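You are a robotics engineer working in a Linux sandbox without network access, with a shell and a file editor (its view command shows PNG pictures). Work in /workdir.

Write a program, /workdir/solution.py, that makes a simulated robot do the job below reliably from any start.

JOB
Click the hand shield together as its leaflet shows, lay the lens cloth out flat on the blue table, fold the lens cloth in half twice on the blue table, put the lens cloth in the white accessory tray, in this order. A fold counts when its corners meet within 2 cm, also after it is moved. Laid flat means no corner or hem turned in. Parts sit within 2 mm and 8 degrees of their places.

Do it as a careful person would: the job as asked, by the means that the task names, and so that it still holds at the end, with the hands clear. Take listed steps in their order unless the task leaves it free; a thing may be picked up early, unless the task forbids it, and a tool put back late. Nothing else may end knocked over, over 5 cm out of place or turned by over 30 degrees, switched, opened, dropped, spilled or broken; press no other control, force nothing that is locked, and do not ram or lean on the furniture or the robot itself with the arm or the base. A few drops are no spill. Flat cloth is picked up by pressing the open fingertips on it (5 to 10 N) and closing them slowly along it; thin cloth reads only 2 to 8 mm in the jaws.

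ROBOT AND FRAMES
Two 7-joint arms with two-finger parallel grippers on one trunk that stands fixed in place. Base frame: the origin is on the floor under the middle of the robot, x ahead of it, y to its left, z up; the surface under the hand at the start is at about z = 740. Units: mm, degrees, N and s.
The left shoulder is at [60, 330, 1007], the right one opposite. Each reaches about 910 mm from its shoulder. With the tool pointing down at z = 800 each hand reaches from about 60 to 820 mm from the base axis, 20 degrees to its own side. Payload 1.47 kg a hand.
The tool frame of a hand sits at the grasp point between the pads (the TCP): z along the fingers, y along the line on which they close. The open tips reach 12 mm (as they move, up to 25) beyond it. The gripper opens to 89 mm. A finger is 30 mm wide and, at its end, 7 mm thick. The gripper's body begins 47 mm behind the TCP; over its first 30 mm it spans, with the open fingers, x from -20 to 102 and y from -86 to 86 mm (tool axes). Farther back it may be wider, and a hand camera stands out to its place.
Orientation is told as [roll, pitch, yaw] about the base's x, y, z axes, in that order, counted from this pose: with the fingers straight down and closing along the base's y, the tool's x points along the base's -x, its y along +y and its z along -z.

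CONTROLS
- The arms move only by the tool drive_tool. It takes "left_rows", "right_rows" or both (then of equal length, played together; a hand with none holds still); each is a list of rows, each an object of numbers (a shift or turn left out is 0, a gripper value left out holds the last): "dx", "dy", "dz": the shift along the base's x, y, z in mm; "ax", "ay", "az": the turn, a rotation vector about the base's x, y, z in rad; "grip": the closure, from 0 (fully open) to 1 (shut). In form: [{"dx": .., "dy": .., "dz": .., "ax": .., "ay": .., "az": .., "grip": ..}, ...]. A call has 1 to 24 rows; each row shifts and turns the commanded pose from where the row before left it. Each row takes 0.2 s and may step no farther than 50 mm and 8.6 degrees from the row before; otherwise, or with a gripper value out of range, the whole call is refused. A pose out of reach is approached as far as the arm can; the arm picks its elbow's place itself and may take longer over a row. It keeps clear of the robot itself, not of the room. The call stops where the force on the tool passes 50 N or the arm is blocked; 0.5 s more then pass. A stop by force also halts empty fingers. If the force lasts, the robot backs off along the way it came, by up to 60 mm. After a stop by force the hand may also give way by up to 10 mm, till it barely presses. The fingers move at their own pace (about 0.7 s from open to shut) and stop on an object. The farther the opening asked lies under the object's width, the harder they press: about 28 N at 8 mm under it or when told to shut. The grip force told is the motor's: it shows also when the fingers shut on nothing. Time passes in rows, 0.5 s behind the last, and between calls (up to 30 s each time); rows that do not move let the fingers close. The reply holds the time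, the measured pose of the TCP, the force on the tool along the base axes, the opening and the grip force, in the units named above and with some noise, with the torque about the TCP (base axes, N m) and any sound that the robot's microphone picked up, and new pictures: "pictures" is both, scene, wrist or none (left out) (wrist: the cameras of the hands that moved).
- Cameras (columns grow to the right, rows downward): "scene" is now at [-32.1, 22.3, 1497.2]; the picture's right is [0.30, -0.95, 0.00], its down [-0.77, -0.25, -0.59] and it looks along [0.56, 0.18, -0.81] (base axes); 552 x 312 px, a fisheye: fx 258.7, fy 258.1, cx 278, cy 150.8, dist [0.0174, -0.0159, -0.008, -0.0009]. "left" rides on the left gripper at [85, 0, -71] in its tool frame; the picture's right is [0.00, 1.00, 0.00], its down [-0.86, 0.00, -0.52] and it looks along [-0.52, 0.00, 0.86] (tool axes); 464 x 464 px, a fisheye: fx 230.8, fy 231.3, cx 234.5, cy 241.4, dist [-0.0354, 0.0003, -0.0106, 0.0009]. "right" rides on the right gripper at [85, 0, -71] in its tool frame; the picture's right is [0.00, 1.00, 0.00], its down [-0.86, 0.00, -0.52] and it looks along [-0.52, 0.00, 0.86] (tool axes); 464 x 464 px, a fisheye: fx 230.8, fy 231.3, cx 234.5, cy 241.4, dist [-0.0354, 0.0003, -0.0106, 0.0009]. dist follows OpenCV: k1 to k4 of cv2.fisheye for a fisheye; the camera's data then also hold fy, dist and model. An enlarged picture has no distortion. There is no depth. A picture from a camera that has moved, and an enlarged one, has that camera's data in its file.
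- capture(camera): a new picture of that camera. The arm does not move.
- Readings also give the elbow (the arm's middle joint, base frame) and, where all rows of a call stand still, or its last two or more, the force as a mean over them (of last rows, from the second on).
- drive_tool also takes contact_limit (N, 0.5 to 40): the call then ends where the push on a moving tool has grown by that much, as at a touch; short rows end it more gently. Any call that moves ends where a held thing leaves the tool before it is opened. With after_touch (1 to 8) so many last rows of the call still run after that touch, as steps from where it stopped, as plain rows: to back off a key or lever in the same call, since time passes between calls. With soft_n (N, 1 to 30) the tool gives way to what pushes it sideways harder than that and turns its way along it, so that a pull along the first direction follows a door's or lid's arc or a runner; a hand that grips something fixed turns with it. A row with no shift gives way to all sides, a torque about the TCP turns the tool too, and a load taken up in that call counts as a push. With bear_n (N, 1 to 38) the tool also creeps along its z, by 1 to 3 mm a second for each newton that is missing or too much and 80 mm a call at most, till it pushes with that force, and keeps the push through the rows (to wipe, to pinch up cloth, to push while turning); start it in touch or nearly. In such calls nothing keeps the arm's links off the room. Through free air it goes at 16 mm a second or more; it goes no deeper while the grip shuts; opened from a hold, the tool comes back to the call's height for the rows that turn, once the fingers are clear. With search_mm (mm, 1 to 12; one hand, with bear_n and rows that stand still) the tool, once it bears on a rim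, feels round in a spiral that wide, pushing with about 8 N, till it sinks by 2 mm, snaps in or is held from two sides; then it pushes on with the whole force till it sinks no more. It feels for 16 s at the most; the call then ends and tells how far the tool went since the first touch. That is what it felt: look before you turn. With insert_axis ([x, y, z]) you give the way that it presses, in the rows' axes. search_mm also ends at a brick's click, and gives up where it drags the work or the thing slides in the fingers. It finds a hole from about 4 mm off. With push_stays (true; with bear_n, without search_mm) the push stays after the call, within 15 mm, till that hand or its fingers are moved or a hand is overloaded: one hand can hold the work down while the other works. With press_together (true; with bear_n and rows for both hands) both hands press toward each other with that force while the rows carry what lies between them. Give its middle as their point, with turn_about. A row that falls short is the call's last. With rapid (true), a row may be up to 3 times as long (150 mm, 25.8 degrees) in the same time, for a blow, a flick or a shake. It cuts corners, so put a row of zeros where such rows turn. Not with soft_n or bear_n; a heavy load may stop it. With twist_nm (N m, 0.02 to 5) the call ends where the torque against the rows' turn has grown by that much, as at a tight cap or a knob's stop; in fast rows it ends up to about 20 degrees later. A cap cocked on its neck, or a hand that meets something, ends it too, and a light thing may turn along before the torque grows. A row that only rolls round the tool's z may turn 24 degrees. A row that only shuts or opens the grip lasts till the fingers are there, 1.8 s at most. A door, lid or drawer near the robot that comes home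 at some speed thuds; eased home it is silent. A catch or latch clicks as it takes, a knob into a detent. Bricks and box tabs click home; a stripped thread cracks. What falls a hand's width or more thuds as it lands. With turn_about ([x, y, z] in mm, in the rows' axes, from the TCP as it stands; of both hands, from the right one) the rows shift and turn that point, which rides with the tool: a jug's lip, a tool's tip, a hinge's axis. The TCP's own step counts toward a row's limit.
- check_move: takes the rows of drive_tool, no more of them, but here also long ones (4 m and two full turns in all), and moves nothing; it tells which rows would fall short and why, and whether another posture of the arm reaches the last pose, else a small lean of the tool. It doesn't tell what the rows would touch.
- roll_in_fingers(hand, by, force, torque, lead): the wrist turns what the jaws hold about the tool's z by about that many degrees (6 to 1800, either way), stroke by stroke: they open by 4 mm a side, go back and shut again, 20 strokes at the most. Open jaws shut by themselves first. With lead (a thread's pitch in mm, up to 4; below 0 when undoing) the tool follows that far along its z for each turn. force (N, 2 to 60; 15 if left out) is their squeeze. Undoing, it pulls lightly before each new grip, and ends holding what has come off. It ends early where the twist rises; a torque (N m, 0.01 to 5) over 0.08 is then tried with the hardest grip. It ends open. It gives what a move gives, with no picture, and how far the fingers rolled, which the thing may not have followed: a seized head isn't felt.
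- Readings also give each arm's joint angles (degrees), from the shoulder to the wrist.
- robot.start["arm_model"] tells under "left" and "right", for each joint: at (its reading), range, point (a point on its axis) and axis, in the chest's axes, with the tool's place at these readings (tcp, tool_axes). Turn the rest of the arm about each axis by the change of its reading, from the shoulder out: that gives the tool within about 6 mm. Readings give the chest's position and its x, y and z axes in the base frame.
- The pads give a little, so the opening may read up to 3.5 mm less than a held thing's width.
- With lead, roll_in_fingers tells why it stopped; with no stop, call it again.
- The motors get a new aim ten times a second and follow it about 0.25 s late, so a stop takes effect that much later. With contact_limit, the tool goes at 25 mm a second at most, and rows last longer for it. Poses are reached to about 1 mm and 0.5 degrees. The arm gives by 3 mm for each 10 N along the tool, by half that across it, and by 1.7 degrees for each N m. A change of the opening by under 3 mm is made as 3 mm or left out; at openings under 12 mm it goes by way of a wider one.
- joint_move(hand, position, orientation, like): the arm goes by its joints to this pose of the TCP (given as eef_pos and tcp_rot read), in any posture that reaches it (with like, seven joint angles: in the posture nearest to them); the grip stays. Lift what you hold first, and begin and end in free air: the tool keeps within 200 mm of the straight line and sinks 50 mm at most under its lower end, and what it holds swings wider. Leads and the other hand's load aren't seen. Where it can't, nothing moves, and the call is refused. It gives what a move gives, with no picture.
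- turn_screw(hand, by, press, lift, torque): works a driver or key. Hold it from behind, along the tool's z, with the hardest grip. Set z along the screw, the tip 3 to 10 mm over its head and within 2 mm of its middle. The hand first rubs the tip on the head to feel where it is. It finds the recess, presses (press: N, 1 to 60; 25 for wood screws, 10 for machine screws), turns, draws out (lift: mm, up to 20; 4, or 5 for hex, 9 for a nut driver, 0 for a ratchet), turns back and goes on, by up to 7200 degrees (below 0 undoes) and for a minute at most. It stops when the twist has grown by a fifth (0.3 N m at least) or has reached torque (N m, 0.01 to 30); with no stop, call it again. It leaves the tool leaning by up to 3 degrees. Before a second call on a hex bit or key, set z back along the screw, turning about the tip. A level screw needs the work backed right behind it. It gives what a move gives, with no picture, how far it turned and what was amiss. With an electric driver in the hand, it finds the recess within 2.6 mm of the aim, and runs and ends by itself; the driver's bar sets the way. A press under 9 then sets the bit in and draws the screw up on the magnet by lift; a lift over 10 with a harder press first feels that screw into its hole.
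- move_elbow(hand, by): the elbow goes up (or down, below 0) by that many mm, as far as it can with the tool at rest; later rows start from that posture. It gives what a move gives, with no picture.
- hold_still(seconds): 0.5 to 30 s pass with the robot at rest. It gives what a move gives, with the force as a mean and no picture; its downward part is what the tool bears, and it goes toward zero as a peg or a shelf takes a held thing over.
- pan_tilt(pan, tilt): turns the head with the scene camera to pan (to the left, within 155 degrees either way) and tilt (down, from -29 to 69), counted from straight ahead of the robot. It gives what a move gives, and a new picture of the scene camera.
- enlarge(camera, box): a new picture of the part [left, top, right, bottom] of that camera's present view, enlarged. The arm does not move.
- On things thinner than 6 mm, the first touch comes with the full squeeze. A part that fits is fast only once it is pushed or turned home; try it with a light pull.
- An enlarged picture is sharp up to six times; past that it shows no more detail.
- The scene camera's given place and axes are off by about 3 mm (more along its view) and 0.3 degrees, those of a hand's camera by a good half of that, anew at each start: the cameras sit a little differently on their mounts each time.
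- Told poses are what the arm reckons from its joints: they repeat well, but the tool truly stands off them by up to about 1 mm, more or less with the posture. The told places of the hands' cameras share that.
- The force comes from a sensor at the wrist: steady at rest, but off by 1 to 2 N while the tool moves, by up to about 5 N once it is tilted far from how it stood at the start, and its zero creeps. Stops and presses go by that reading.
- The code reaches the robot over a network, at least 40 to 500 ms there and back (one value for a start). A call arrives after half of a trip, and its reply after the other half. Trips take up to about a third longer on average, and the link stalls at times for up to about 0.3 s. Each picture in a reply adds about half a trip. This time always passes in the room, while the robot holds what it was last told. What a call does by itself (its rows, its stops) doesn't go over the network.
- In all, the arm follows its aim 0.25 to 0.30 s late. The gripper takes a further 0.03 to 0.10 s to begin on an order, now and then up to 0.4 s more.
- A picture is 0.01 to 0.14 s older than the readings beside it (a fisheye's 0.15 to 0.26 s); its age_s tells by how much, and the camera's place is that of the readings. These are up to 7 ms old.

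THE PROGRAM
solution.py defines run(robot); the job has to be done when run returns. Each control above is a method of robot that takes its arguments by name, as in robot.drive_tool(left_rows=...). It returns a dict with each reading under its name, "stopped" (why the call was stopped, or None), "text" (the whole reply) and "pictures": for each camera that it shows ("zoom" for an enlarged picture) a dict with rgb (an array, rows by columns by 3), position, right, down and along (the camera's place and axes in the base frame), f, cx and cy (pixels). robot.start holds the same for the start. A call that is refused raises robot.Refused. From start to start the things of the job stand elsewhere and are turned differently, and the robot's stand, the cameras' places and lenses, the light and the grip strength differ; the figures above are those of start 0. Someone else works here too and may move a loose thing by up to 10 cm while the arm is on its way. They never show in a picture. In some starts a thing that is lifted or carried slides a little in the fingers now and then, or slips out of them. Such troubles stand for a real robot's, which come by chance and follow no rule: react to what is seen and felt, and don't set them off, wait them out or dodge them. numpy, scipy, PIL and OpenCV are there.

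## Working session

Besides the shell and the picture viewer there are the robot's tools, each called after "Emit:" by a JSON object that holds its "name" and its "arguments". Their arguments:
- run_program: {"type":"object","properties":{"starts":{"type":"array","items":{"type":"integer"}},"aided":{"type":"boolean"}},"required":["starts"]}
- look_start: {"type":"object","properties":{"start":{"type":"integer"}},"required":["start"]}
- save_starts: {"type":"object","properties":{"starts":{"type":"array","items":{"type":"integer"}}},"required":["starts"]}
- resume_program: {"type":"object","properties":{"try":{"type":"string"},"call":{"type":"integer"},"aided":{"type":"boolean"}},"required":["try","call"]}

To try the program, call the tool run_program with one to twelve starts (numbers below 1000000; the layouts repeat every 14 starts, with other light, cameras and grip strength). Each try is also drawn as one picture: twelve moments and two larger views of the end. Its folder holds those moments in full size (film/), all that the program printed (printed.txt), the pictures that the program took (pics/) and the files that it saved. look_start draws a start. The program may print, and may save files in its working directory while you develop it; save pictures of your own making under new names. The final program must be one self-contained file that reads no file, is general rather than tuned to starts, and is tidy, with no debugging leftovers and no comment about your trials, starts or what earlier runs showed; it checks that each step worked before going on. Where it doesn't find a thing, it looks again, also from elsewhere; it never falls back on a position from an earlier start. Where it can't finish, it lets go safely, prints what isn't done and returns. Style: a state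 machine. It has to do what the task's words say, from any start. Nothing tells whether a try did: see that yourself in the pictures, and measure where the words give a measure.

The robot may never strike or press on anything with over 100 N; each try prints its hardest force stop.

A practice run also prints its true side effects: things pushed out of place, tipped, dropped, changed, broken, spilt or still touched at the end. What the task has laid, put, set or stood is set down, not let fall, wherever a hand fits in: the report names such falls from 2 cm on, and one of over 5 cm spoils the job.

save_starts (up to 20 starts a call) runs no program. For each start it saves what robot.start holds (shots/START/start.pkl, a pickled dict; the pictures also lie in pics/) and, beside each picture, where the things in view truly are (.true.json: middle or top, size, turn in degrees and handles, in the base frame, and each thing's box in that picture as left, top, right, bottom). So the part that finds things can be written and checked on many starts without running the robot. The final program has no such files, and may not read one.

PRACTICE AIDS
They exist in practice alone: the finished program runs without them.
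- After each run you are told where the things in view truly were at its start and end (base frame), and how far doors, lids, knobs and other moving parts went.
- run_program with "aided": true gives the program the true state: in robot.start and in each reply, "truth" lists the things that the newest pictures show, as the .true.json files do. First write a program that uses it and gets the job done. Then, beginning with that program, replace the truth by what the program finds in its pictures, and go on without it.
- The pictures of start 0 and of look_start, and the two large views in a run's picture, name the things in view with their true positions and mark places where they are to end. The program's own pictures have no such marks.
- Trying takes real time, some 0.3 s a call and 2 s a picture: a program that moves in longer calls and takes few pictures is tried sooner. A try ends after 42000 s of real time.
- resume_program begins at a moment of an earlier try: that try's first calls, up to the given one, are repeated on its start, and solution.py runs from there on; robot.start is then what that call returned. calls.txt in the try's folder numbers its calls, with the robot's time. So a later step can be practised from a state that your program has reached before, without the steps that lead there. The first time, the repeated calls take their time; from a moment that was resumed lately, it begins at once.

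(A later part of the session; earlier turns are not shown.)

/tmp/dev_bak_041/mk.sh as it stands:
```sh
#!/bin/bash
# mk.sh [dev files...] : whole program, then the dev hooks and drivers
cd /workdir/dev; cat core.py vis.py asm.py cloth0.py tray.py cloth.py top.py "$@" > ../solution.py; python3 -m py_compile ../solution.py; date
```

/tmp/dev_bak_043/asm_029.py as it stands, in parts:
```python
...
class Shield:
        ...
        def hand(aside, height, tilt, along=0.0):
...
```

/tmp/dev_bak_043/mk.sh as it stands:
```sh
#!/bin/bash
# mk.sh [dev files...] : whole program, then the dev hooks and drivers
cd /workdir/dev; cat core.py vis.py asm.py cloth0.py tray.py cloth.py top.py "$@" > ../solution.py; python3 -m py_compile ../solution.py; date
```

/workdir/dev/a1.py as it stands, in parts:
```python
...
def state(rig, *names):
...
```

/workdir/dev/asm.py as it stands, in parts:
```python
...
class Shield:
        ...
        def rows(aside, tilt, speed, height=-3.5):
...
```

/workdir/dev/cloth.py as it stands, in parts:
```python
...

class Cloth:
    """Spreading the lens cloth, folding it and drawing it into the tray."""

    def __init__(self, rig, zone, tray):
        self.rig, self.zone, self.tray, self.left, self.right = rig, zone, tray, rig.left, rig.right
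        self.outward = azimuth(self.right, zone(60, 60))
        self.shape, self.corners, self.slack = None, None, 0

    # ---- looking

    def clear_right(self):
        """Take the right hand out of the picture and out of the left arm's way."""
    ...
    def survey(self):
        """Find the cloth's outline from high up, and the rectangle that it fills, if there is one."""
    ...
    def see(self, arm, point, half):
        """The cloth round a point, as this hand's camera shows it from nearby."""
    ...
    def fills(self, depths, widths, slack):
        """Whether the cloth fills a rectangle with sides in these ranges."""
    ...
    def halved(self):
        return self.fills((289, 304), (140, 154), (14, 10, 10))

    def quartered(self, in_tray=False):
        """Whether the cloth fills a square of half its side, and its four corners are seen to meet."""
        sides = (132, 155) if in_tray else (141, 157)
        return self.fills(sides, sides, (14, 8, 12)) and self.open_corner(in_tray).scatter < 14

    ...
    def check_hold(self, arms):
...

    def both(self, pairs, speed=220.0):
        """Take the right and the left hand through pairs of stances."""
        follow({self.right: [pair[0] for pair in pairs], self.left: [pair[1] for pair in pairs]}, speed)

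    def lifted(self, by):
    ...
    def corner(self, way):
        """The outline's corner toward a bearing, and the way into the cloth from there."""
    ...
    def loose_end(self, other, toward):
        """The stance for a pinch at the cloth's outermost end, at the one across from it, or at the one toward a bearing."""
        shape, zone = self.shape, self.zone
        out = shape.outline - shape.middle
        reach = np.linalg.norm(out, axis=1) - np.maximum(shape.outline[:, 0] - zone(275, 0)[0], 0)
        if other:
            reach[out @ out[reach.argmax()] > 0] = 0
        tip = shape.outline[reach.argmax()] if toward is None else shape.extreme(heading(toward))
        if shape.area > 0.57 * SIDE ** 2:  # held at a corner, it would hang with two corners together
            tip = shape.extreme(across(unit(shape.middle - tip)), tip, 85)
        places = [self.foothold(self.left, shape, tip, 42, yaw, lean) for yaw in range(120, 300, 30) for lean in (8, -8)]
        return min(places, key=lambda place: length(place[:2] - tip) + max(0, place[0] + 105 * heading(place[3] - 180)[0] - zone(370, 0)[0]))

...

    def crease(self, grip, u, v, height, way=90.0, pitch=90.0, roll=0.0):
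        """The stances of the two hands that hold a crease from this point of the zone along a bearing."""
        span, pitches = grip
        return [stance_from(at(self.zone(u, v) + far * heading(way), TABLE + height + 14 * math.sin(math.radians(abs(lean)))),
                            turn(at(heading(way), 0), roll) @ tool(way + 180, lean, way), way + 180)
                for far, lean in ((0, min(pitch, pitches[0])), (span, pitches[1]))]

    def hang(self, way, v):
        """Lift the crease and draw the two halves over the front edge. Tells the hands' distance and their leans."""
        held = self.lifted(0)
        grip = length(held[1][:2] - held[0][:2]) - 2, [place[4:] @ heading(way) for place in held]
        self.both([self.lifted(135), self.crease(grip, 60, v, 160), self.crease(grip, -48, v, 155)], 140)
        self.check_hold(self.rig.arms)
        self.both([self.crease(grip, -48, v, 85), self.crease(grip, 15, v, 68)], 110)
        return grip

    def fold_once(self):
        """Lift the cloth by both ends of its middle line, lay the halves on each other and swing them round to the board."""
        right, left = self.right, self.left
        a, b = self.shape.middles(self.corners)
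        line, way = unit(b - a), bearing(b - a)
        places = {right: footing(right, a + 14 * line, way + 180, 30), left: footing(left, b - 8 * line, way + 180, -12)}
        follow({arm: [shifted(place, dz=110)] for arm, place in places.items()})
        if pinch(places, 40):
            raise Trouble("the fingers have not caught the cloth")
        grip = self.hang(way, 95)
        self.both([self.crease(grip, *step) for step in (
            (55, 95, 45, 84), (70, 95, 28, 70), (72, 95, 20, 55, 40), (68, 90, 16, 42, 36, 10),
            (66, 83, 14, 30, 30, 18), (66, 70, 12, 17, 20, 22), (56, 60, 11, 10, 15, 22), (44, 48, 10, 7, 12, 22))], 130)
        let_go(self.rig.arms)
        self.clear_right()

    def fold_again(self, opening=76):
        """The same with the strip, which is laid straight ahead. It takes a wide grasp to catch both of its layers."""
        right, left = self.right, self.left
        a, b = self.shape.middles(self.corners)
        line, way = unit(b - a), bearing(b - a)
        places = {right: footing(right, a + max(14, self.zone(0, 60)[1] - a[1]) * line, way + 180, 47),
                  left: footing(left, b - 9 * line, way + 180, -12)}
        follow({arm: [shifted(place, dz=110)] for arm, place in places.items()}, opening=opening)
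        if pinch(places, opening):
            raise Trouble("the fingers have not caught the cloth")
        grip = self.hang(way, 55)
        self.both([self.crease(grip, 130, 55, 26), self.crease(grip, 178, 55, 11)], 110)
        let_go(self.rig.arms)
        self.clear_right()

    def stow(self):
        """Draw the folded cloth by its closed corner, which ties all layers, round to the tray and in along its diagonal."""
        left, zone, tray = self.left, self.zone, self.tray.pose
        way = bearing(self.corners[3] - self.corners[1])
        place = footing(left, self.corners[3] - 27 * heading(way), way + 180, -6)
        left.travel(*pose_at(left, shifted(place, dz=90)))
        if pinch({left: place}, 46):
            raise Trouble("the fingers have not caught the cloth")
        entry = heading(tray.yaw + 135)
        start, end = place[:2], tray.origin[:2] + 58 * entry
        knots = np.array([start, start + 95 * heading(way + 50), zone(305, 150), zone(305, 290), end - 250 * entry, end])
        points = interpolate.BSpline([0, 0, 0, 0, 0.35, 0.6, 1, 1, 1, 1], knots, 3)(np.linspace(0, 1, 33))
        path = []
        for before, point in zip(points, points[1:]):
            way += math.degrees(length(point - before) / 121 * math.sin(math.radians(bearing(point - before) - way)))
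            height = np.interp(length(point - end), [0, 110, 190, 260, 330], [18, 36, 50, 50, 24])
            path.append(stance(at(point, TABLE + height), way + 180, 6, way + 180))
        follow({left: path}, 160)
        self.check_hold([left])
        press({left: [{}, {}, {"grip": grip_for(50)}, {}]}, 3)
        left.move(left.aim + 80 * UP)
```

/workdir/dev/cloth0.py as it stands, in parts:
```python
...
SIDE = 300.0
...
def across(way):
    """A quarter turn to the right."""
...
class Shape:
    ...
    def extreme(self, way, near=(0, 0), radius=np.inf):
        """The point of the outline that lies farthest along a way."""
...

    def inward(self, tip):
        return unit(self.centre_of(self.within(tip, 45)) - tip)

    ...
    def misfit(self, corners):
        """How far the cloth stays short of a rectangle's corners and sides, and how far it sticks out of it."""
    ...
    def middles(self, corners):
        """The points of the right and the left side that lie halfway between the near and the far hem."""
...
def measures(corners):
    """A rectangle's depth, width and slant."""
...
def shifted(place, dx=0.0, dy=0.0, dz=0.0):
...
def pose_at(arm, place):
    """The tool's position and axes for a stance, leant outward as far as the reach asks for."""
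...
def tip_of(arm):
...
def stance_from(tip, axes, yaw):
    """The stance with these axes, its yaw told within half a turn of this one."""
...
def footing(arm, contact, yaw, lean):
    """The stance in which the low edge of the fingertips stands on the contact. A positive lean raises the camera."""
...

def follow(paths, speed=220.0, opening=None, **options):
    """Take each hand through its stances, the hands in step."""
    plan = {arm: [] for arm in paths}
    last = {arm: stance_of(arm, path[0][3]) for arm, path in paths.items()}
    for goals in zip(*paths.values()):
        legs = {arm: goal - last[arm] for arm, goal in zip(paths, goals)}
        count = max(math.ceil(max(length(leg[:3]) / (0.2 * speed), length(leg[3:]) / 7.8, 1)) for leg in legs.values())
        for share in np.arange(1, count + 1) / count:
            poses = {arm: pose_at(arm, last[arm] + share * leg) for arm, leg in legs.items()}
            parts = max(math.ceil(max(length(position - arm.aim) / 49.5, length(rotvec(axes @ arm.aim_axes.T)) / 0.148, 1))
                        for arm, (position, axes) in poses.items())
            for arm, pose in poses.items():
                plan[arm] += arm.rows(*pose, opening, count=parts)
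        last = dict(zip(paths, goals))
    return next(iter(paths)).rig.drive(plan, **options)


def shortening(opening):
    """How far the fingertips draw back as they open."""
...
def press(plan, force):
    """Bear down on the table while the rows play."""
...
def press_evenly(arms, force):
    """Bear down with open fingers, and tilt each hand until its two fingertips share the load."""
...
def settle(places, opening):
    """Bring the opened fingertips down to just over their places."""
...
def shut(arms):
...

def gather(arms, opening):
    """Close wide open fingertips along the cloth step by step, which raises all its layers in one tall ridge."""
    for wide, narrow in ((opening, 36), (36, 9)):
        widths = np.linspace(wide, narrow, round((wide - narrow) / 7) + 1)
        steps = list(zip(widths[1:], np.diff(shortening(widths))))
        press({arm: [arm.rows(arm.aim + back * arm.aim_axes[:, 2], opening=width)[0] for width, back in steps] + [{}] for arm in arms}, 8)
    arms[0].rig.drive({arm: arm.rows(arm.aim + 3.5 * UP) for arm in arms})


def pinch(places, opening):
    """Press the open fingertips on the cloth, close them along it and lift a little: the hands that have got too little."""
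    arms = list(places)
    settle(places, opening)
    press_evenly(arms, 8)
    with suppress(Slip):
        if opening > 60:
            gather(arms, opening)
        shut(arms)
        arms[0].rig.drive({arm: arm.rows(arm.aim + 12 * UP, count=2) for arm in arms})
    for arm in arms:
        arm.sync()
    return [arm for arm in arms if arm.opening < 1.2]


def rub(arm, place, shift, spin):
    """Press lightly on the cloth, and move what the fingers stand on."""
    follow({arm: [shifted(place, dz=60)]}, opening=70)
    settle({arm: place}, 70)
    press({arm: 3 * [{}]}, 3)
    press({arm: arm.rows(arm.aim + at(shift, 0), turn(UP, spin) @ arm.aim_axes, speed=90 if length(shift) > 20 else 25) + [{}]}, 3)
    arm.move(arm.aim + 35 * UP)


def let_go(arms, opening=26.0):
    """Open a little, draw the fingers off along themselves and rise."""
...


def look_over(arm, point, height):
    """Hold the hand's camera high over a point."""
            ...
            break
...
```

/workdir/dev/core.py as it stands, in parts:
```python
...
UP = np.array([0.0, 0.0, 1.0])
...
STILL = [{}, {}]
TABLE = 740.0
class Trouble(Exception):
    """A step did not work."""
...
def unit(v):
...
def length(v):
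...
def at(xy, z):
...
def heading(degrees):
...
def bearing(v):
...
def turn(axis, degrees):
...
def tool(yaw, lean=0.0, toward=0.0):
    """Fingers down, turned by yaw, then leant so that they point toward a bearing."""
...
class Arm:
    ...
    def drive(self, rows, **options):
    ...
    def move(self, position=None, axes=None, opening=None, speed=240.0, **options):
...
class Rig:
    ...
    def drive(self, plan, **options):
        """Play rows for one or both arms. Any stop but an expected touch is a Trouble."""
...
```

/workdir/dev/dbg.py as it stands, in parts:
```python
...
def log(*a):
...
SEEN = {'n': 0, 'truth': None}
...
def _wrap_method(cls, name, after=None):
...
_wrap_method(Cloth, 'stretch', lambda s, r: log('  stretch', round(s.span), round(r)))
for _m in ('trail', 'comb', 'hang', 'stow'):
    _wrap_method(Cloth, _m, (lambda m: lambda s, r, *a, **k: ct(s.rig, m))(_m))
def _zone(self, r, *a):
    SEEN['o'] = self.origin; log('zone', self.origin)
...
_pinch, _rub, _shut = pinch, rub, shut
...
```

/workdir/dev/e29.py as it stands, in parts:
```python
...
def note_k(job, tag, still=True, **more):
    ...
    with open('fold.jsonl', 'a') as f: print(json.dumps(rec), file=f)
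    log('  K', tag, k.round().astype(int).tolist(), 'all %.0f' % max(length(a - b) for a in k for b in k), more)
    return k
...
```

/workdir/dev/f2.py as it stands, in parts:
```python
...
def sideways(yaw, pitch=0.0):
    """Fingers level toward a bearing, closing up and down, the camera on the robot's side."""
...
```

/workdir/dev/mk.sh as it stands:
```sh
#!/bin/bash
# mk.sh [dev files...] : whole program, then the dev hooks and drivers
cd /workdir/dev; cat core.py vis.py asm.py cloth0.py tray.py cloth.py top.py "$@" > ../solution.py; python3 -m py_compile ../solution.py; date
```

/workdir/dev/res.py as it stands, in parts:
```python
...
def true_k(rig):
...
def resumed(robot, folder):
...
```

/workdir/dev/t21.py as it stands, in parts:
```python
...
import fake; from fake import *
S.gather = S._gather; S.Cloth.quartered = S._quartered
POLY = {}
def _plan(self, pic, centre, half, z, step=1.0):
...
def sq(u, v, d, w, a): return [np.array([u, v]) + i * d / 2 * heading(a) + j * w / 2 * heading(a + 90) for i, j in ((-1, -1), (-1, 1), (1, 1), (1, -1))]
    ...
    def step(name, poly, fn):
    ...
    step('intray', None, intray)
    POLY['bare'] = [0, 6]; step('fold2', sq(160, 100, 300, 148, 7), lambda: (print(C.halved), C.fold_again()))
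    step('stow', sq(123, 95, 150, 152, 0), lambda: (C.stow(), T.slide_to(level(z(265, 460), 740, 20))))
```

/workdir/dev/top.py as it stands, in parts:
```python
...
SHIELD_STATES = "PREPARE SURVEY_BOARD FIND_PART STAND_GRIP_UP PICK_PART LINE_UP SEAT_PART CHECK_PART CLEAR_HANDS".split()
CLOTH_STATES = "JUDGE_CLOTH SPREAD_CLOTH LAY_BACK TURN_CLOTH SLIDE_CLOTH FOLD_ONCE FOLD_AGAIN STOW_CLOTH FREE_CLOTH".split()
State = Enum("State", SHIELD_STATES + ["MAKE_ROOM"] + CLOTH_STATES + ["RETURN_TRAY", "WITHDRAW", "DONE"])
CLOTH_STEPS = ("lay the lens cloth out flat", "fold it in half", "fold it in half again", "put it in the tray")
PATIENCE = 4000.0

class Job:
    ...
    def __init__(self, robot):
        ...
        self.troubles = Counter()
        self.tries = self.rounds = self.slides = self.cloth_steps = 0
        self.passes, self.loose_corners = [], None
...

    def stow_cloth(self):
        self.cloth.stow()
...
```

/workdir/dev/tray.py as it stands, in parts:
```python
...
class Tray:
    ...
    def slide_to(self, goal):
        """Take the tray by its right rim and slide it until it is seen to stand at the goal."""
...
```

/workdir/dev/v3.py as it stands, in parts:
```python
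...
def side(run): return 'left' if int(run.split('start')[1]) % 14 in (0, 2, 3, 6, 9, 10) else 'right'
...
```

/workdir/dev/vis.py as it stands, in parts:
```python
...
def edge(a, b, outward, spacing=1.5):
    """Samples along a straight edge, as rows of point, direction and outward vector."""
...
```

```bash
cd /workdir/dev; cp cloth.py cloth_064.py; cp cloth0.py cloth0_064.py; cp top.py top_064.py
python3 - <<'E'
import re
def sub(path, old, new):
    s = open(path).read(); assert s.count(old) == 1, (path, old[:60], s.count(old)); open(path, 'w').write(s.replace(old, new))
def between(path, a, b, new):
    s = open(path).read(); i = s.index(a); j = s.index(b, i); open(path, 'w').write(s[:i] + new + s[j:])
# cloth0
between('cloth0.py', 'def gather(', 'def pinch(', '')
sub('cloth0.py', '''        if opening > 60:
            gather(arms, opening)
''', '')
sub('cloth0.py', '''    def inward(self, tip):''', '''    def hem(self, way, point):
        """The point on the hem that faces this way, abreast of a point near it."""
        out, aside = np.array([way, across(way)]) @ (self.outline - point).T
        near = (np.abs(out) < 25) & (np.abs(aside) < 15)
        if not near.any():
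            raise Trouble("a hem is not where it should be")
        return point + np.median(out[near]) * way

    def inward(self, tip):''')
between('cloth0.py', 'def rub(', 'def let_go(', '''def rub(arm, place, shift, spin, firmly=False):
    """Press on the cloth with open fingers, and move what they stand on."""
    force = 8 if firmly else 3
    follow({arm: [shifted(place, dz=60)]}, opening=76)
    settle({arm: place}, 76)
    if firmly:
        press_evenly([arm], force)
    else:
        press({arm: 3 * [{}]}, force)
    with suppress(Slip):
        press({arm: arm.rows(arm.aim + at(shift, 0), turn(UP, spin) @ arm.aim_axes, speed=min(20 + length(shift), 90)) + [{}]}, force)
        arm.move(arm.aim + 15 * UP)
    arm.move(arm.aim + 30 * UP)


''')
sub('cloth0.py', '''def follow(paths''', '''def sideways(arm, point, opening=0.0, tilt=0.0):
    """The stance that points in from the hand's own side, one finger over the other, the lower fingertip at the point.

    The tilt raises the camera of the left hand.
    """
    axes = turn([0, 1, 0], -tilt * (arm.side > 0)) @ tool(180, 43 + 2 * arm.side, 180 + 90 * arm.side)
    lower = -np.sign(axes[2, 1]) * axes[:, 1]
    return stance_from(point - opening / 2 * lower + shortening(opening) * axes[:, 2], axes, 180)


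def follow(paths''')
sub('cloth0.py', '''def look_over(''', '''def slip_off(arms):
    """Open a little, draw the fingers out to their own sides and rise."""
    arms[0].rig.drive({arm: arm.rows(arm.aim + 6 * UP, opening=18) + [{}] + arm.rows(arm.aim + [0, 40 * arm.side, 14], speed=80)
                       + arm.rows(arm.aim + 70 * UP) for arm in arms})


def look_over(''')
# cloth
sub('cloth.py', '''

class Cloth:''', '''
JUT = -35.0  # where the strip's near end lies when it is taken by its faces
BITE = 17.0  # how far the fingertips then reach in from its sides


class Cloth:''')
sub('cloth.py', 'self.shape, self.corners, self.slack = None, None, 0', 'self.shape, self.corners, self.slack, self.strip_length = None, None, 0, SIDE')
sub('cloth.py', '''        return self.fills((289, 304), (140, 154), (14, 10, 10))
''', '''        return self.fills((265 if self.overhangs else 286, 310), (138, 158), (20, 12, 16))

    @property
    def strip_end(self):
        """The strip's near corners, right and left. They are told from the far ones, since they may hang over the front edge."""
        return self.corners[[3, 2]] - self.strip_length * heading(measures(self.corners)[2])

    @property
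    def juts_out(self):
        return np.abs(self.strip_end[:, 0] - self.zone(JUT, 0)[0]).max() < 7
''')
sub('cloth.py', 'sides = (132, 155) if in_tray else (141, 157)\n        return self.fills(sides, sides, (14, 8, 12))', 'sides = (132, 158) if in_tray else (136, 161)\n        return self.fills(sides, sides, (16, 10, 12))')
sub('cloth.py', '''    def both(self, pairs, speed=220.0):''', '''    def both(self, pairs, speed=220.0, opening=None):''')
sub('cloth.py', '''for pair in pairs]}, speed)''', '''for pair in pairs]}, speed, opening)''')
sub('cloth.py', '''        if shape.area > 0.57 * SIDE ** 2:  # held''', '''        if toward is not None or shape.area > 0.57 * SIDE ** 2:  # held''')
between('cloth.py', '    def crease(', '    def stow(', '''    def crease(self, grip, u, v, height, way=90.0, pitch=90.0, roll=0.0):
        """The stances of the two hands that hold a crease from this point of the zone along a bearing."""
        span, pitches = grip
        return [stance_from(at(self.zone(u, v) + far * heading(way), TABLE + height + 14 * math.sin(math.radians(abs(lean)))),
                            turn(at(heading(way), 0), roll) @ tool(way + 180, lean, way), way + 180)
                for far, lean in ((0, min(pitch, pitches[0])), (span, pitches[1]))]

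    def fold_once(self):
        """Lift the cloth by both ends of its middle line, draw the halves over the front edge and swing them round to the board."""
        right, left = self.right, self.left
        a, b = self.shape.middles(self.corners)
        line, way = unit(b - a), bearing(b - a)
        places = {right: footing(right, a + 14 * line, way + 180, 30), left: footing(left, b - 8 * line, way + 180, -12)}
        follow({arm: [shifted(place, dz=110)] for arm, place in places.items()})
        if pinch(places, 40):
            raise Trouble("the fingers have not caught the cloth")
        held = self.lifted(0)
        grip = length(held[1][:2] - held[0][:2]) - 2, [place[4:] @ line for place in held]
        self.both([self.lifted(135), self.crease(grip, 60, 95, 160), self.crease(grip, -48, 95, 155)], 140)
        self.check_hold(self.rig.arms)
        self.both([self.crease(grip, -48, 95, 85), self.crease(grip, 15, 95, 68)], 110)
        self.both([self.crease(grip, *step) for step in (
            (55, 95, 45, 84), (70, 95, 28, 70), (72, 95, 20, 55, 40), (68, 90, 16, 42, 36, 10),
            (66, 83, 14, 30, 30, 18), (66, 70, 12, 17, 20, 22), (56, 60, 11, 10, 15, 22), (44, 48, 10, 7, 12, 22))], 130)
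        let_go(self.rig.arms)
        self.clear_right()

    def shift_strip(self):
        """Rub the strip straight and toward the robot, until its near end juts out over the front edge."""
        slant, end = measures(self.corners)[2], self.strip_end.mean(0)
        shift = self.zone(JUT, 0)[0] - end[0]
        contact = end + (39 if shift < 0 else 190) * heading(slant)
        sweep = 0 if shift < 0 else 150 * math.radians(slant)
        rub(self.left, footing(self.left, contact, 180 + slant, 12), np.array([shift + 4 * np.sign(shift), -sweep]), -slant, firmly=True)

    def take_strip(self):
        """Take the jutting end by its faces, with a hand at each side. Tells whether each hand has got two layers."""
        arms = self.right, self.left
        hems = [self.shape.hem(heading(90 * arm.side), np.array([self.zone(10, 0)[0], end[1]]))[1] for arm, end in zip(arms, self.strip_end)]

        def jaws(u, inside, height, opening=64.0):
            return [sideways(arm, [self.zone(u + arm.side, 0)[0], hem - inside * arm.side, TABLE + height * (0.9 + 0.1 * arm.side)], opening, 22)
                    for arm, hem in zip(arms, hems)]

        self.both([jaws(-36, -22, 110), jaws(-34, -18, 15)], opening=64)
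        self.both([jaws(-28, -14, -40)], 120)
        self.both([jaws(-28, BITE, -40)], 60)
        plan = {arm: [] for arm in arms}
        for u, height, opening in ((-29.5, -32, 54), (-31, -25, 44), (-32, -17, 34), (-30.5, -10, 24), (-28, -2, 14)):
            for arm, place in zip(arms, jaws(u, BITE, height, opening)):
                plan[arm] += arm.rows(*pose_at(arm, place), opening, count=1)
        self.rig.drive({arm: rows + [{}] for arm, rows in plan.items()})
        shut(arms)
        return all(1.2 < arm.opening < 6 for arm in arms)

    def lower_corner(self, arm):
        """Where the hems of the strip's lower half meet on this hand's side, as it is seen from the hand."""
        back, out = heading(180), heading(90 * arm.side)
        guess = np.array([self.zone(30, 0)[0], tip_of(arm)[1] + BITE * arm.side])
        shape = self.see(arm, guess - 15 * (back + out), 65)
        tip = shape.extreme(back + out, guess, 50)
        return np.array([shape.hem(back, tip - 35 * out)[0], shape.hem(out, tip - 32 * back)[1]])

    def fold_again(self):
        """Draw the strip's far half over the front edge onto the table, and lay the near half back on it, corner on corner."""
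        arms = self.right, self.left
        grasps = np.array([tip_of(arm)[:2] for arm in arms])
        lines = np.array([self.zone(0, 62), self.zone(0, 62 + grasps[1, 1] - grasps[0, 1])])

        def jaws(points, u, height, tilt=0.0):
            return [sideways(arm, at(point + [u, 0], TABLE + height), 0, tilt) for arm, point in zip(arms, points)]

        self.both([jaws(grasps, 3, 40, 15), jaws(lines, 10, 170), jaws(lines, 10, 275), jaws(lines, -55, 280)], 200)
        self.both([jaws(lines, *step) for step in ((-55, 130), (10, 95), (200, 95), (155, 112), (100, 95))], 150)
        self.check_hold(arms)
        corners = np.array([self.lower_corner(arm) for arm in arms])
        goals = np.column_stack([corners[:, 0] + grasps[:, 0] - self.strip_end[:, 0] - 5, lines[:, 1] + corners[1, 1] - BITE - lines[1, 1]])
        if goals[0, 0] > self.zone(60, 0)[0] or goals[0, 1] < self.zone(0, 45)[1]:
            raise Trouble("the lower half lies too close to the board")
        self.both([jaws(goals, 18, 45, 10), jaws(goals, 0, 14, 10)], 100)
        slip_off(arms)
        self.clear_right()

''')
# top
sub('top.py', 'FOLD_ONCE FOLD_AGAIN STOW', 'FOLD_ONCE SHIFT_STRIP TAKE_STRIP FOLD_AGAIN STOW')
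sub('top.py', 'PATIENCE = 4000.0', 'PATIENCE = 5000.0')
sub('top.py', 'self.tries = self.rounds', 'self.tries = self.rounds')
between('top.py', '    def fold_once(', '    def stow_cloth(', '''    def fold_once(self):
        cloth, self.passes, self.tries = self.cloth, [], 0
        cloth.fold_once()
        self.loose_corners = 135
        cloth.survey()
        if not cloth.halved:
            raise Trouble("the halves do not lie on each other")
        cloth.strip_length = max(measures(cloth.corners)[0], SIDE - 3)
        self.cloth_steps = 2
        return State.SHIFT_STRIP

    def judge_strip(self):
        """Look at the cloth that is folded once, and choose what comes next."""
        self.tries += 1
        self.cloth.survey()
        if not self.cloth.halved or self.tries > 7:
            raise Trouble("the strip is not fit for the second fold")
        return State.TAKE_STRIP if self.cloth.juts_out else State.SHIFT_STRIP

    def shift_strip(self):
        self.cloth.shift_strip()
        return self.judge_strip()

    def take_strip(self):
        if self.cloth.take_strip():
            return State.FOLD_AGAIN
        slip_off(self.rig.arms)
        self.cloth.clear_right()
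        return self.judge_strip()

    def fold_again(self):
        self.cloth.fold_again()
        self.tray.slide_to(self.tray.aside)
        self.cloth.survey()
        if not self.cloth.quartered():
            raise Trouble("the quarters do not lie on each other")
        self.cloth_steps = 3
        return State.STOW_CLOTH

''')
sub('dbg.py', "('trail', 'comb', 'hang', 'stow')", "('trail', 'comb', 'shift_strip', 'take_strip', 'fold_again', 'stow')")
sub('dbg.py', '''def rub(arm, place, shift, spin):
    log('  rub', np.round(place[:2] - SEEN['o']), np.round(shift), round(spin)); return _rub(arm, place, shift, spin)''', '''def rub(arm, place, shift, spin, **k):
    log('  rub', np.round(place[:2] - SEEN['o']), np.round(shift), round(spin)); return _rub(arm, place, shift, spin, **k)''')
sub('dbg.py', "def _zone(", "_wrap_method(Cloth, 'lower_corner', lambda s, r, arm: log('  lower', arm.name, np.round(r - s.zone.origin, 1)))\ndef _zone(")
sub('t21.py', "S.gather = S._gather; S.Cloth.quartered = S._quartered\n", "")
sub('t21.py', "step('fold2', sq(160, 100, 300, 148, 7), lambda: (print(C.halved), C.fold_again()))",
    "step('fold2', sq(160, 105, 300, 148, 7), lambda: (print(C.halved), C.shift_strip(), POLY.update(p=sq(115, 108, 300, 148, 0)), C.survey(), print(C.halved, C.juts_out), C.take_strip(), POLY.update(p=sq(105, 121, 150, 148, 0)), C.fold_again()))")
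E
./mk.sh dbg.py; cd /tmp; python3 /workdir/dev/t21.py 0,1,7 fold2
```

```text
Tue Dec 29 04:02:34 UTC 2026
==== layout 0
  t1 r [ 141 -367  240] lean 0 margin 30 J[   7    0   69 -144] gap (305, 5, 5, '[ 141 -367  265]')
  joint_move right [ 330. -480. 1020.]
  t5 r [  10 -802  255] lean 0 margin 42 J[  0   0  75 -29] gap (377, 1, 1, '[  10 -802  280]')
-- fold2
True
  t26 l [64 93 63] lean 11 margin 14 J[ 11  13  21 -18] gap (381, 1, 1, '[  10 -802  280]')
  t27 l [65 93 -1] lean 11 margin 14 J[  7  18   3 -22] gap (425, 1, 1, '[  10 -802  280]')
  t31 l [15 93 18] lean 11 margin 5 J[  2  21  10 -35] gap (412, 1, 1, '[  10 -802  280]')
  t32 l [15 93 48] lean 11 margin 6 J[  5  17  20 -31] gap (385, 1, 1, '[  10 -802  280]')
  t34 l [104 195 246] lean 5 margin 12 J[  0   3  63 -30] gap (375, 1, 1, '[  10 -802  280]')
True True
  t39 l [-40 174  33] lean 49 margin 40 J[  -4   35   69 -101] r [-35  43  29] lean 40 margin 27 J[20 46  0 19] gap (97, 0, 3, '[-35  27  48]')
  t41 l [-34 170 -22] lean 49 margin 40 J[  -1   39   62 -105] r [-29  47 -15] lean 40 margin 63 J[23 48 -2 13] gap (99, 0, 3, '[-33  28  34]')
  t42 l [-34 139 -22] lean 49 margin 36 J[   0   42   59 -106] r [-29  78 -15] lean 40 margin 59 J[14 50  3 18] gap (50, 6, 6, '[-29  62   4]')
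  t44 l [-29 160   3] lean 49 margin 36 J[   0   39   63 -102] r [-29  56   3] lean 40 margin 61 J[14 58  3 10] gap (60, 6, 6, '[-30  57   9]')
  t45 l [-29 160   3] lean 49 margin 39 J[   0   39   63 -102] r [-29  56   3] lean 40 margin 65 J[12 61  4  8] gap (90, 0, 3, '[-29  40  22]')
  t48 l [-55 165 280] lean 44 margin 40 J[ -3  21 109 -60] r [-55  62 280] lean 40 margin 58 J[-8 30 30 50] gap (89, 0, 3, '[-26  40  59]')
  t52 l [100 165  95] lean 44 margin 45 J[  0  31  80 -59] r [100  62  95] lean 40 margin 31 J[ 1 44 25 24] gap (81, 0, 3, '[-55  46 149]')
  t53 r [100  62  95] lean 40 margin 50 J[ 1 44 25 24] gap (92, 6, 6, '[100  46 114]')
  t54 l [100 165  95] lean 44 margin 64 J[  0  31  80 -59] gap (92, 6, 6, '[100  46 114]')
  t56 l [ 31 178  14] lean 45 margin 51 J[ -1  35  67 -82] r [31 74 14] lean 40 margin 51 J[ 6 52 13 17] gap (92, 6, 6, '[ 87  49 101]')
  t58 l [ 31 218 104] lean 45 margin 51 J[ -2  30  81 -75] r [ 31  34 104] lean 40 margin 55 J[ 0 55 18 17] gap (92, 6, 6, '[31 58 39]')
  t60 r [  10 -150  150] lean 14 margin 66 J[-16  17  41  47] gap (165, 0, 3, '[ 31  -7 134]')
  t62 r [  10 -230  250] lean 0 margin 68 J[-4  0 71 12] gap (210, 0, 5, '[  10 -193  225]')
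==== layout 1
  t6 r [ -40 -652  255] lean 0 margin 39 J[ -4  -2  75 -26] gap (329, 5, 5, '[  64 -333  286]')
  joint_move left [566. 532. 991.]
-- fold2
True
  t26 l [64 93 63] lean 12 margin 23 J[18 -2 20 21] gap (414, 1, 1, '[ -40 -652  280]')
  t27 l [65 93 -1] lean 12 margin 23 J[ 11 -29   7  41] gap (441, 1, 1, '[ -40 -652  280]')
  t31 l [15 93 18] lean 12 margin 13 J[  2 -12   8  22] gap (438, 1, 1, '[ -40 -652  280]')
  t32 l [15 93 48] lean 12 margin 13 J[ 0 -7 16 18] gap (441, 1, 1, '[ -40 -652  280]')
  t34 l [104 195 246] lean 6 margin 18 J[-6 -1 62 -3] gap (444, 1, 1, '[ -40 -652  280]')
True True
  t39 l [-40 174  33] lean 49 margin 19 J[-12  57  57 -97] r [-35  43  29] lean 40 margin 27 J[ 13  95  12 -31] gap (120, 6, 6, '[-35  27  48]')
  t40 l [-34 170 -22] lean 49 margin 22 J[  -5   67   53 -108] r [-29  47 -15] lean 40 margin 67 J[  7 104  15 -40] gap (112, 6, 6, '[-29  31   4]')
  t41 l [-34 139 -22] lean 49 margin 22 J[   0   73   51 -109] r [-29  78 -15] lean 40 margin 71 J[  5 100  14 -34] gap (50, 6, 6, '[-29  62   4]')
  t43 l [-29 160   3] lean 49 margin 21 J[  -1   65   53 -103] r [-29  56   3] lean 40 margin 69 J[  1 100  17 -33] gap (60, 6, 6, '[-30  57   9]')
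  t44 l [-29 160   3] lean 49 margin 22 J[  -1   65   53 -103] r [-29  56   3] lean 40 margin 69 J[  1 101  17 -33] gap (92, 6, 6, '[-29  40  22]')
  t47 l [-55 165 280] lean 45 margin 23 J[ -3  32  99 -40] r [-55  62 280] lean 40 margin 64 J[-3 39 29 32] gap (92, 6, 6, '[  1  44 156]')
  t52 l [100 165  95] lean 45 margin 28 J[  0  43  68 -50] r [100  62  95] lean 40 margin 54 J[ 0 62 28 -2] gap (92, 6, 6, '[ 10  46 114]')
  t53 r [100  62  95] lean 40 margin 76 J[ 0 62 28 -2] gap (92, 6, 6, '[100  46 114]')
  t54 l [100 165  95] lean 45 margin 53 J[  0  43  68 -50] gap (92, 6, 6, '[100  46 114]')
  t55 l [ 31 178  14] lean 45 margin 37 J[  0  54  56 -78] r [31 74 14] lean 40 margin 77 J[  7  81  17 -20] gap (92, 6, 6, '[ 87  49 101]')
  t58 l [ 31 218 104] lean 45 margin 37 J[ -3  43  69 -67] r [ 31  34 104] lean 40 margin 67 J[ 0 72 24 -9] gap (92, 6, 6, '[31 58 39]')
  t59 r [  10 -150  150] lean 14 margin 48 J[-10  15  40  32] gap (197, 6, 6, '[ 31  -7 134]')
  t62 r [  10 -230  250] lean 0 margin 50 J[-4  0 70 -3] gap (320, 5, 5, '[  10 -169  191]')
==== layout 7
  t6 r [ -40 -603  255] lean 0 margin 40 J[ -5  -2  75 -26] gap (165, 5, 5, '[  60 -296  321]')
-- fold2
True
  t26 l [64 93 63] lean 11 margin 26 J[19 -7 21 33] gap (418, 1, 1, '[ -40 -602  280]')
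  t27 l [65 93 -1] lean 11 margin 26 J[ 11 -33  10  53] gap (439, 1, 1, '[ -40 -602  280]')
  t31 l [15 93 18] lean 11 margin 16 J[  4 -19   9  37] gap (436, 1, 1, '[ -40 -602  280]')
  t32 l [15 93 48] lean 11 margin 16 J[  3 -11  17  30] gap (441, 1, 1, '[ -40 -602  280]')
  t34 l [104 195 246] lean 5 margin 20 J[-6 -2 62  3] gap (449, 1, 1, '[ -40 -602  280]')
True True
  t39 l [-40 174  33] lean 49 margin 12 J[-19  65  53 -96] r [-35  43  29] lean 40 margin 26 J[ 11 101  16 -39] gap (120, 6, 6, '[-35  27  48]')
  t40 l [-34 170 -22] lean 49 margin 16 J[ -10   78   52 -110] r [-29  47 -15] lean 40 margin 58 J[  5 109  19 -48] gap (112, 6, 6, '[-29  31   4]')
  t41 l [-34 139 -22] lean 49 margin 18 J[  -3   85   49 -111] r [-29  78 -15] lean 40 margin 63 J[  4 107  18 -43] gap (51, 6, 6, '[-29  62   4]')
  t43 l [-29 160   3] lean 49 margin 17 J[  -2   76   51 -104] r [-29  56   3] lean 40 margin 61 J[  1 105  20 -41] gap (60, 6, 6, '[-31  57   9]')
  t44 l [-29 160   3] lean 49 margin 18 J[  -2   76   51 -104] r [-29  56   3] lean 40 margin 61 J[  1 105  20 -41] gap (92, 6, 6, '[-29  40  22]')
  t47 l [-55 165 280] lean 44 margin 18 J[ -3  36  95 -33] r [-55  62 280] lean 40 margin 56 J[ 0 41 30 27] gap (92, 6, 6, '[  1  44 156]')
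  t52 l [100 165  95] lean 44 margin 22 J[  0  48  64 -48] r [100  62  95] lean 40 margin 51 J[  0  66  29 -10] gap (92, 6, 6, '[ 10  46 114]')
  t53 r [100  62  95] lean 40 margin 74 J[  0  66  29 -10] gap (92, 6, 6, '[100  46 114]')
  t53 l [100 165  95] lean 44 margin 49 J[  0  48  64 -48] gap (92, 6, 6, '[100  46 114]')
  t55 l [ 31 178  14] lean 45 margin 33 J[  0  61  53 -78] r [31 74 14] lean 40 margin 69 J[  6  88  20 -29] gap (92, 6, 6, '[ 87  49 101]')
  t57 l [ 31 218 104] lean 45 margin 32 J[ -3  47  65 -65] r [ 31  34 104] lean 40 margin 59 J[  0  75  25 -15] gap (92, 6, 6, '[31 58 39]')
  t59 r [  10 -150  150] lean 14 margin 42 J[-7 16 41 27] gap (197, 6, 6, '[ 31  -7 134]')
  t61 r [  10 -230  250] lean 0 margin 44 J[-3 -1 70 -9] gap (320, 5, 5, '[  10 -169  191]')
```

```bash
cd /workdir/dev; cat > lab.py <<'E'
# fold experiments on resumed runs
class Lab:
    def __init__(self, robot, folder, ids=None):
        self.job = resumed(robot, folder); self.rig, self.cloth = self.job.rig, self.job.cloth; self.ids = ids
        if ids is None:
            self.rig.drive({self.rig.left: STILL[:1]}); k = true_k(self.rig); c = k[:, :2].mean(0)
            self.ids = [int(np.argmax((k[:, :2] - c) @ heading(a))) for a in (-135, 135, -45, 45)]
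    def say(self, tag, *more, still=True):
        if still: self.rig.drive({self.rig.left: STILL[:1]})
        k = true_k(self.rig)[self.ids] - np.r_[self.cloth.zone.origin, 740]
        print(tag, 't%.0f' % self.rig.last['t'], str(k.round().astype(int).tolist()).replace(', ', ','), 'all %.0f' % max(length(a - b) for a in k for b in k), *more); return k
    def size(self):
        c = self.cloth; return '' if c.corners is None else '%s %s' % (np.round(measures(c.corners)), np.round(c.shape.misfit(c.corners)))
    def play(self, state, until=('RETURN_TRAY', 'FREE_CLOTH')):
        while state.name not in until:
            name = state.name
            try: state = getattr(self.job, name.lower())()
            except Trouble as e: print('!!', name, e); self.say(name, self.size()); return
            self.say(name, self.size(), self.rig.right.opening, self.rig.left.opening)
_oc = Cloth.open_corner
def _ocl(self, in_tray):
    c = _oc(self, in_tray); log('  open corner scatter %.1f curl %.1f' % (c.scatter, c.curl)); return c
Cloth.open_corner = _ocl
E
cat > e32.py <<'E'
def run(robot):
    lab = Lab(robot, '044_start148', [1, 0, 2, 3]); c = lab.cloth; c.survey(); c.strip_length = measures(c.corners)[0]; lab.say('strip', lab.size())
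    lab.play(State.SHIFT_STRIP)
E
./mk.sh dbg.py res.py lab.py e32.py
```

```text
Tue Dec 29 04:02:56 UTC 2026
```

Emit:
{"name": "resume_program", "arguments": {"try": "048_start148", "call": 146, "aided": true}}

```text
start 148: the program ran to its end; ended at 339 s after 56 calls; force stops 0; side effects: hs tray was pushed out of place; picture: runs/065_start148/film.png
truly, at the start (base frame, mm): clear cover glass middle [690.0, -138.0, 759.0], turned -90.0 degrees; dark green filter glass middle [610.0, -138.0, 759.0], turned -90.0 degrees; clear cover glass middle [530.0, -138.0, 759.0], turned -90.0 degrees; yellow glass retainer middle [448.0, -138.0, 756.0], turned -90.0 degrees; black shield grip middle [434.0, 55.0, 771.0], turned 0.0 degrees; lens cloth middle [574.0, 271.0, 760.0], its own corners [[549.0, 383.0, 741.0], [624.0, 298.0, 742.0], [525.0, 169.0, 755.0], [575.0, 186.0, 791.0]], 21% lying open; blue table top [720.0, 340.0, 740.0], turned -90.0 degrees; white accessory tray top [552.0, 615.0, 744.0], turned -71.0 degrees; short kitting board middle [570.0, -20.0, 749.0], turned -90.0 degrees; hand shield middle [604.0, 58.0, 766.0], turned -90.0 degrees
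truly, at the end (base frame, mm): clear cover glass middle [690.0, -138.0, 759.0], turned -90.0 degrees; dark green filter glass middle [610.0, -138.0, 759.0], turned -90.0 degrees; clear cover glass middle [530.0, -138.0, 759.0], turned -90.0 degrees; yellow glass retainer middle [448.0, -138.0, 756.0], turned -90.0 degrees; black shield grip middle [434.0, 55.0, 771.0], turned 0.0 degrees; lens cloth middle [522.0, 695.0, 748.0], its own corners [[603.0, 630.0, 745.0], [596.0, 635.0, 747.0], [602.0, 638.0, 747.0], [604.0, 635.0, 746.0]], 26% lying open; blue table top [720.0, 340.0, 740.0], turned -90.0 degrees; white accessory tray top [501.0, 685.0, 744.0], turned -90.0 degrees; white accessory tray middle [501.0, 685.0, 755.0], turned -90.0 degrees; short kitting board middle [570.0, -20.0, 749.0], turned -90.0 degrees; orange t-shirt middle [907.0, 707.0, 784.0], its own corners (two of the hem, then the upper outer ends) [[813.0, 699.0, 743.0], [918.0, 726.0, 742.0], [826.0, 579.0, 752.0], [838.0, 767.0, 741.0]], the middle of its top edge [1017.0, 676.0, 744.0], 12% lying open; hand shield middle [604.0, 58.0, 766.0], turned -90.0 degrees; folded orange t-shirt middle [616.0, 958.0, 749.0], turned -91.0 degrees; folded orange t-shirt middle [610.0, 966.0, 769.0], turned -89.0 degrees
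strip t252 [[6,178,1],[297,196,18],[1,175,1],[294,206,1]] all 297 [300. 148.   6.] [10.  3.  3.]
SHIFT_STRIP t266 [[-29,182,-5],[261,178,18],[-32,179,-9],[258,188,1]] all 294 [291. 148.   1.] [9. 3. 3.] 25.9 75.8
TAKE_STRIP t275 [[-28,176,21],[261,178,18],[-33,175,16],[258,188,1]] all 294 [291. 148.   1.] [9. 3. 3.] 1.9 1.9
FOLD_AGAIN t304 [[23,191,3],[25,186,1],[20,189,2],[23,179,1]] all 12 [150. 152.  -3.] [2. 1. 5.] 18.1 0.0
STOW_CLOTH t339 [[224,463,7],[231,458,5],[230,466,7],[232,463,6]] all 9 [152. 150.   4.] [8. 3. 4.] 18.1 0.0
```

```bash
cd /workdir; grep -v '^t[0-9]' runs/065_start148/log.txt; ls runs/065_start148
```

```text
zone [371.84445589 171.9091014 ]
  pic 001_survey cloth [[297,196,18],[6,178,1],[1,175,1],[294,206,1]] top 18 open 0.51 pairs 292 294 | 5 19 all 297
  shape t251 area 0.49 rect [[16,32],[0,179],[298,210],[314,63]] size [300. 148.   6.] misfit [10.  3.  3.]
== SHIFT_STRIP t252
  rub [ 60. 111.] [-47.   0.] -6
  even l -12/12N -16/6N -2/9N
  ct shift_strip cloth [[261,178,18],[-29,182,-5],[-32,179,-9],[258,188,1]] top 18 open 0.50 pairs 290 290 | 5 19 all 294
  pic 002_survey cloth [[261,178,18],[-29,182,-5],[-32,179,-9],[258,188,1]] top 18 open 0.50 pairs 290 290 | 5 19 all 294
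  shape t265 area 0.48 rect [[-23,37],[-27,185],[264,191],[267,43]] size [291. 148.   1.] misfit [9. 3. 3.]
== TAKE_STRIP t266
  shut 1.2s r=1.9/28 l=1.9/28
  ct take_strip cloth [[261,178,18],[-28,176,21],[-33,175,16],[258,188,1]] top 26 open 0.49 pairs 289 291 | 7 19 all 294
== FOLD_AGAIN t275
  pic 003_lower_corner cloth [[26,188,1],[108,179,111],[102,178,109],[26,180,12]] top 111 open 0.27 pairs 137 123 | 6 13 all 137
  lower right [19.  40.7]
  pic 004_lower_corner cloth [[26,188,1],[108,179,111],[102,178,109],[26,180,12]] top 111 open 0.27 pairs 137 123 | 6 13 all 137
  lower left [ 21.5 187. ]
  ct fold_again cloth [[25,186,1],[23,191,3],[20,189,2],[23,179,1]] top 17 open 0.26 pairs 5 10 | 3 7 all 12
  pic 005_find cloth [[25,186,1],[23,191,3],[20,189,2],[23,179,1]] top 17 open 0.26 pairs 5 10 | 3 7 all 12
    fit white tray [502.5 685.9 740. ] yaw -0.3 moved [-0.37 -1.04  0.  ] [ 0.   0.  -0.3] share 1.00
  pic 006_survey cloth [[25,186,1],[23,191,3],[20,189,2],[23,179,1]] top 17 open 0.26 pairs 5 10 | 3 7 all 12
  shape t300 area 0.26 rect [[10,39],[18,191],[168,182],[160,31]] size [150. 152.  -3.] misfit [2. 1. 5.]
  pic 007_open_corner cloth [[25,186,1],[23,191,3],[20,189,2],[23,179,1]] top 17 open 0.26 pairs 5 10 | 3 7 all 12
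  open corner scatter 0.0 curl 0.0
== STOW_CLOTH t304
  even l -12/7N 2/8N
  shut 5.8s l=1.9/10
  pinch 46 l[132  61]=1.9/10
  ct stow cloth [[231,458,5],[224,463,7],[230,466,7],[232,463,6]] top 29 open 0.26 pairs 8 3 | 6 5 all 8
  pic 008_find cloth [[231,458,5],[224,463,7],[230,466,7],[232,463,6]] top 29 open 0.26 pairs 8 3 | 6 5 all 8
    fit white tray [502.6 686.5 740. ] yaw -0.2 moved [ 0.73 -1.39  0.  ] [ 0.   0.  -0.2] share 1.00
  pic 009_open_corner cloth [[231,458,5],[224,463,7],[230,466,7],[232,463,6]] top 29 open 0.26 pairs 8 3 | 6 5 all 8
  open corner scatter 6.7 curl 0.0
calls.txt
film
film.png
log.txt
p_001_survey.pkl
p_002_survey.pkl
p_003_lower_corner.pkl
p_004_lower_corner.pkl
p_005_find.pkl
p_006_survey.pkl
p_007_open_corner.pkl
p_008_find.pkl
p_009_open_corner.pkl
pics
printed.txt
solution.py
```

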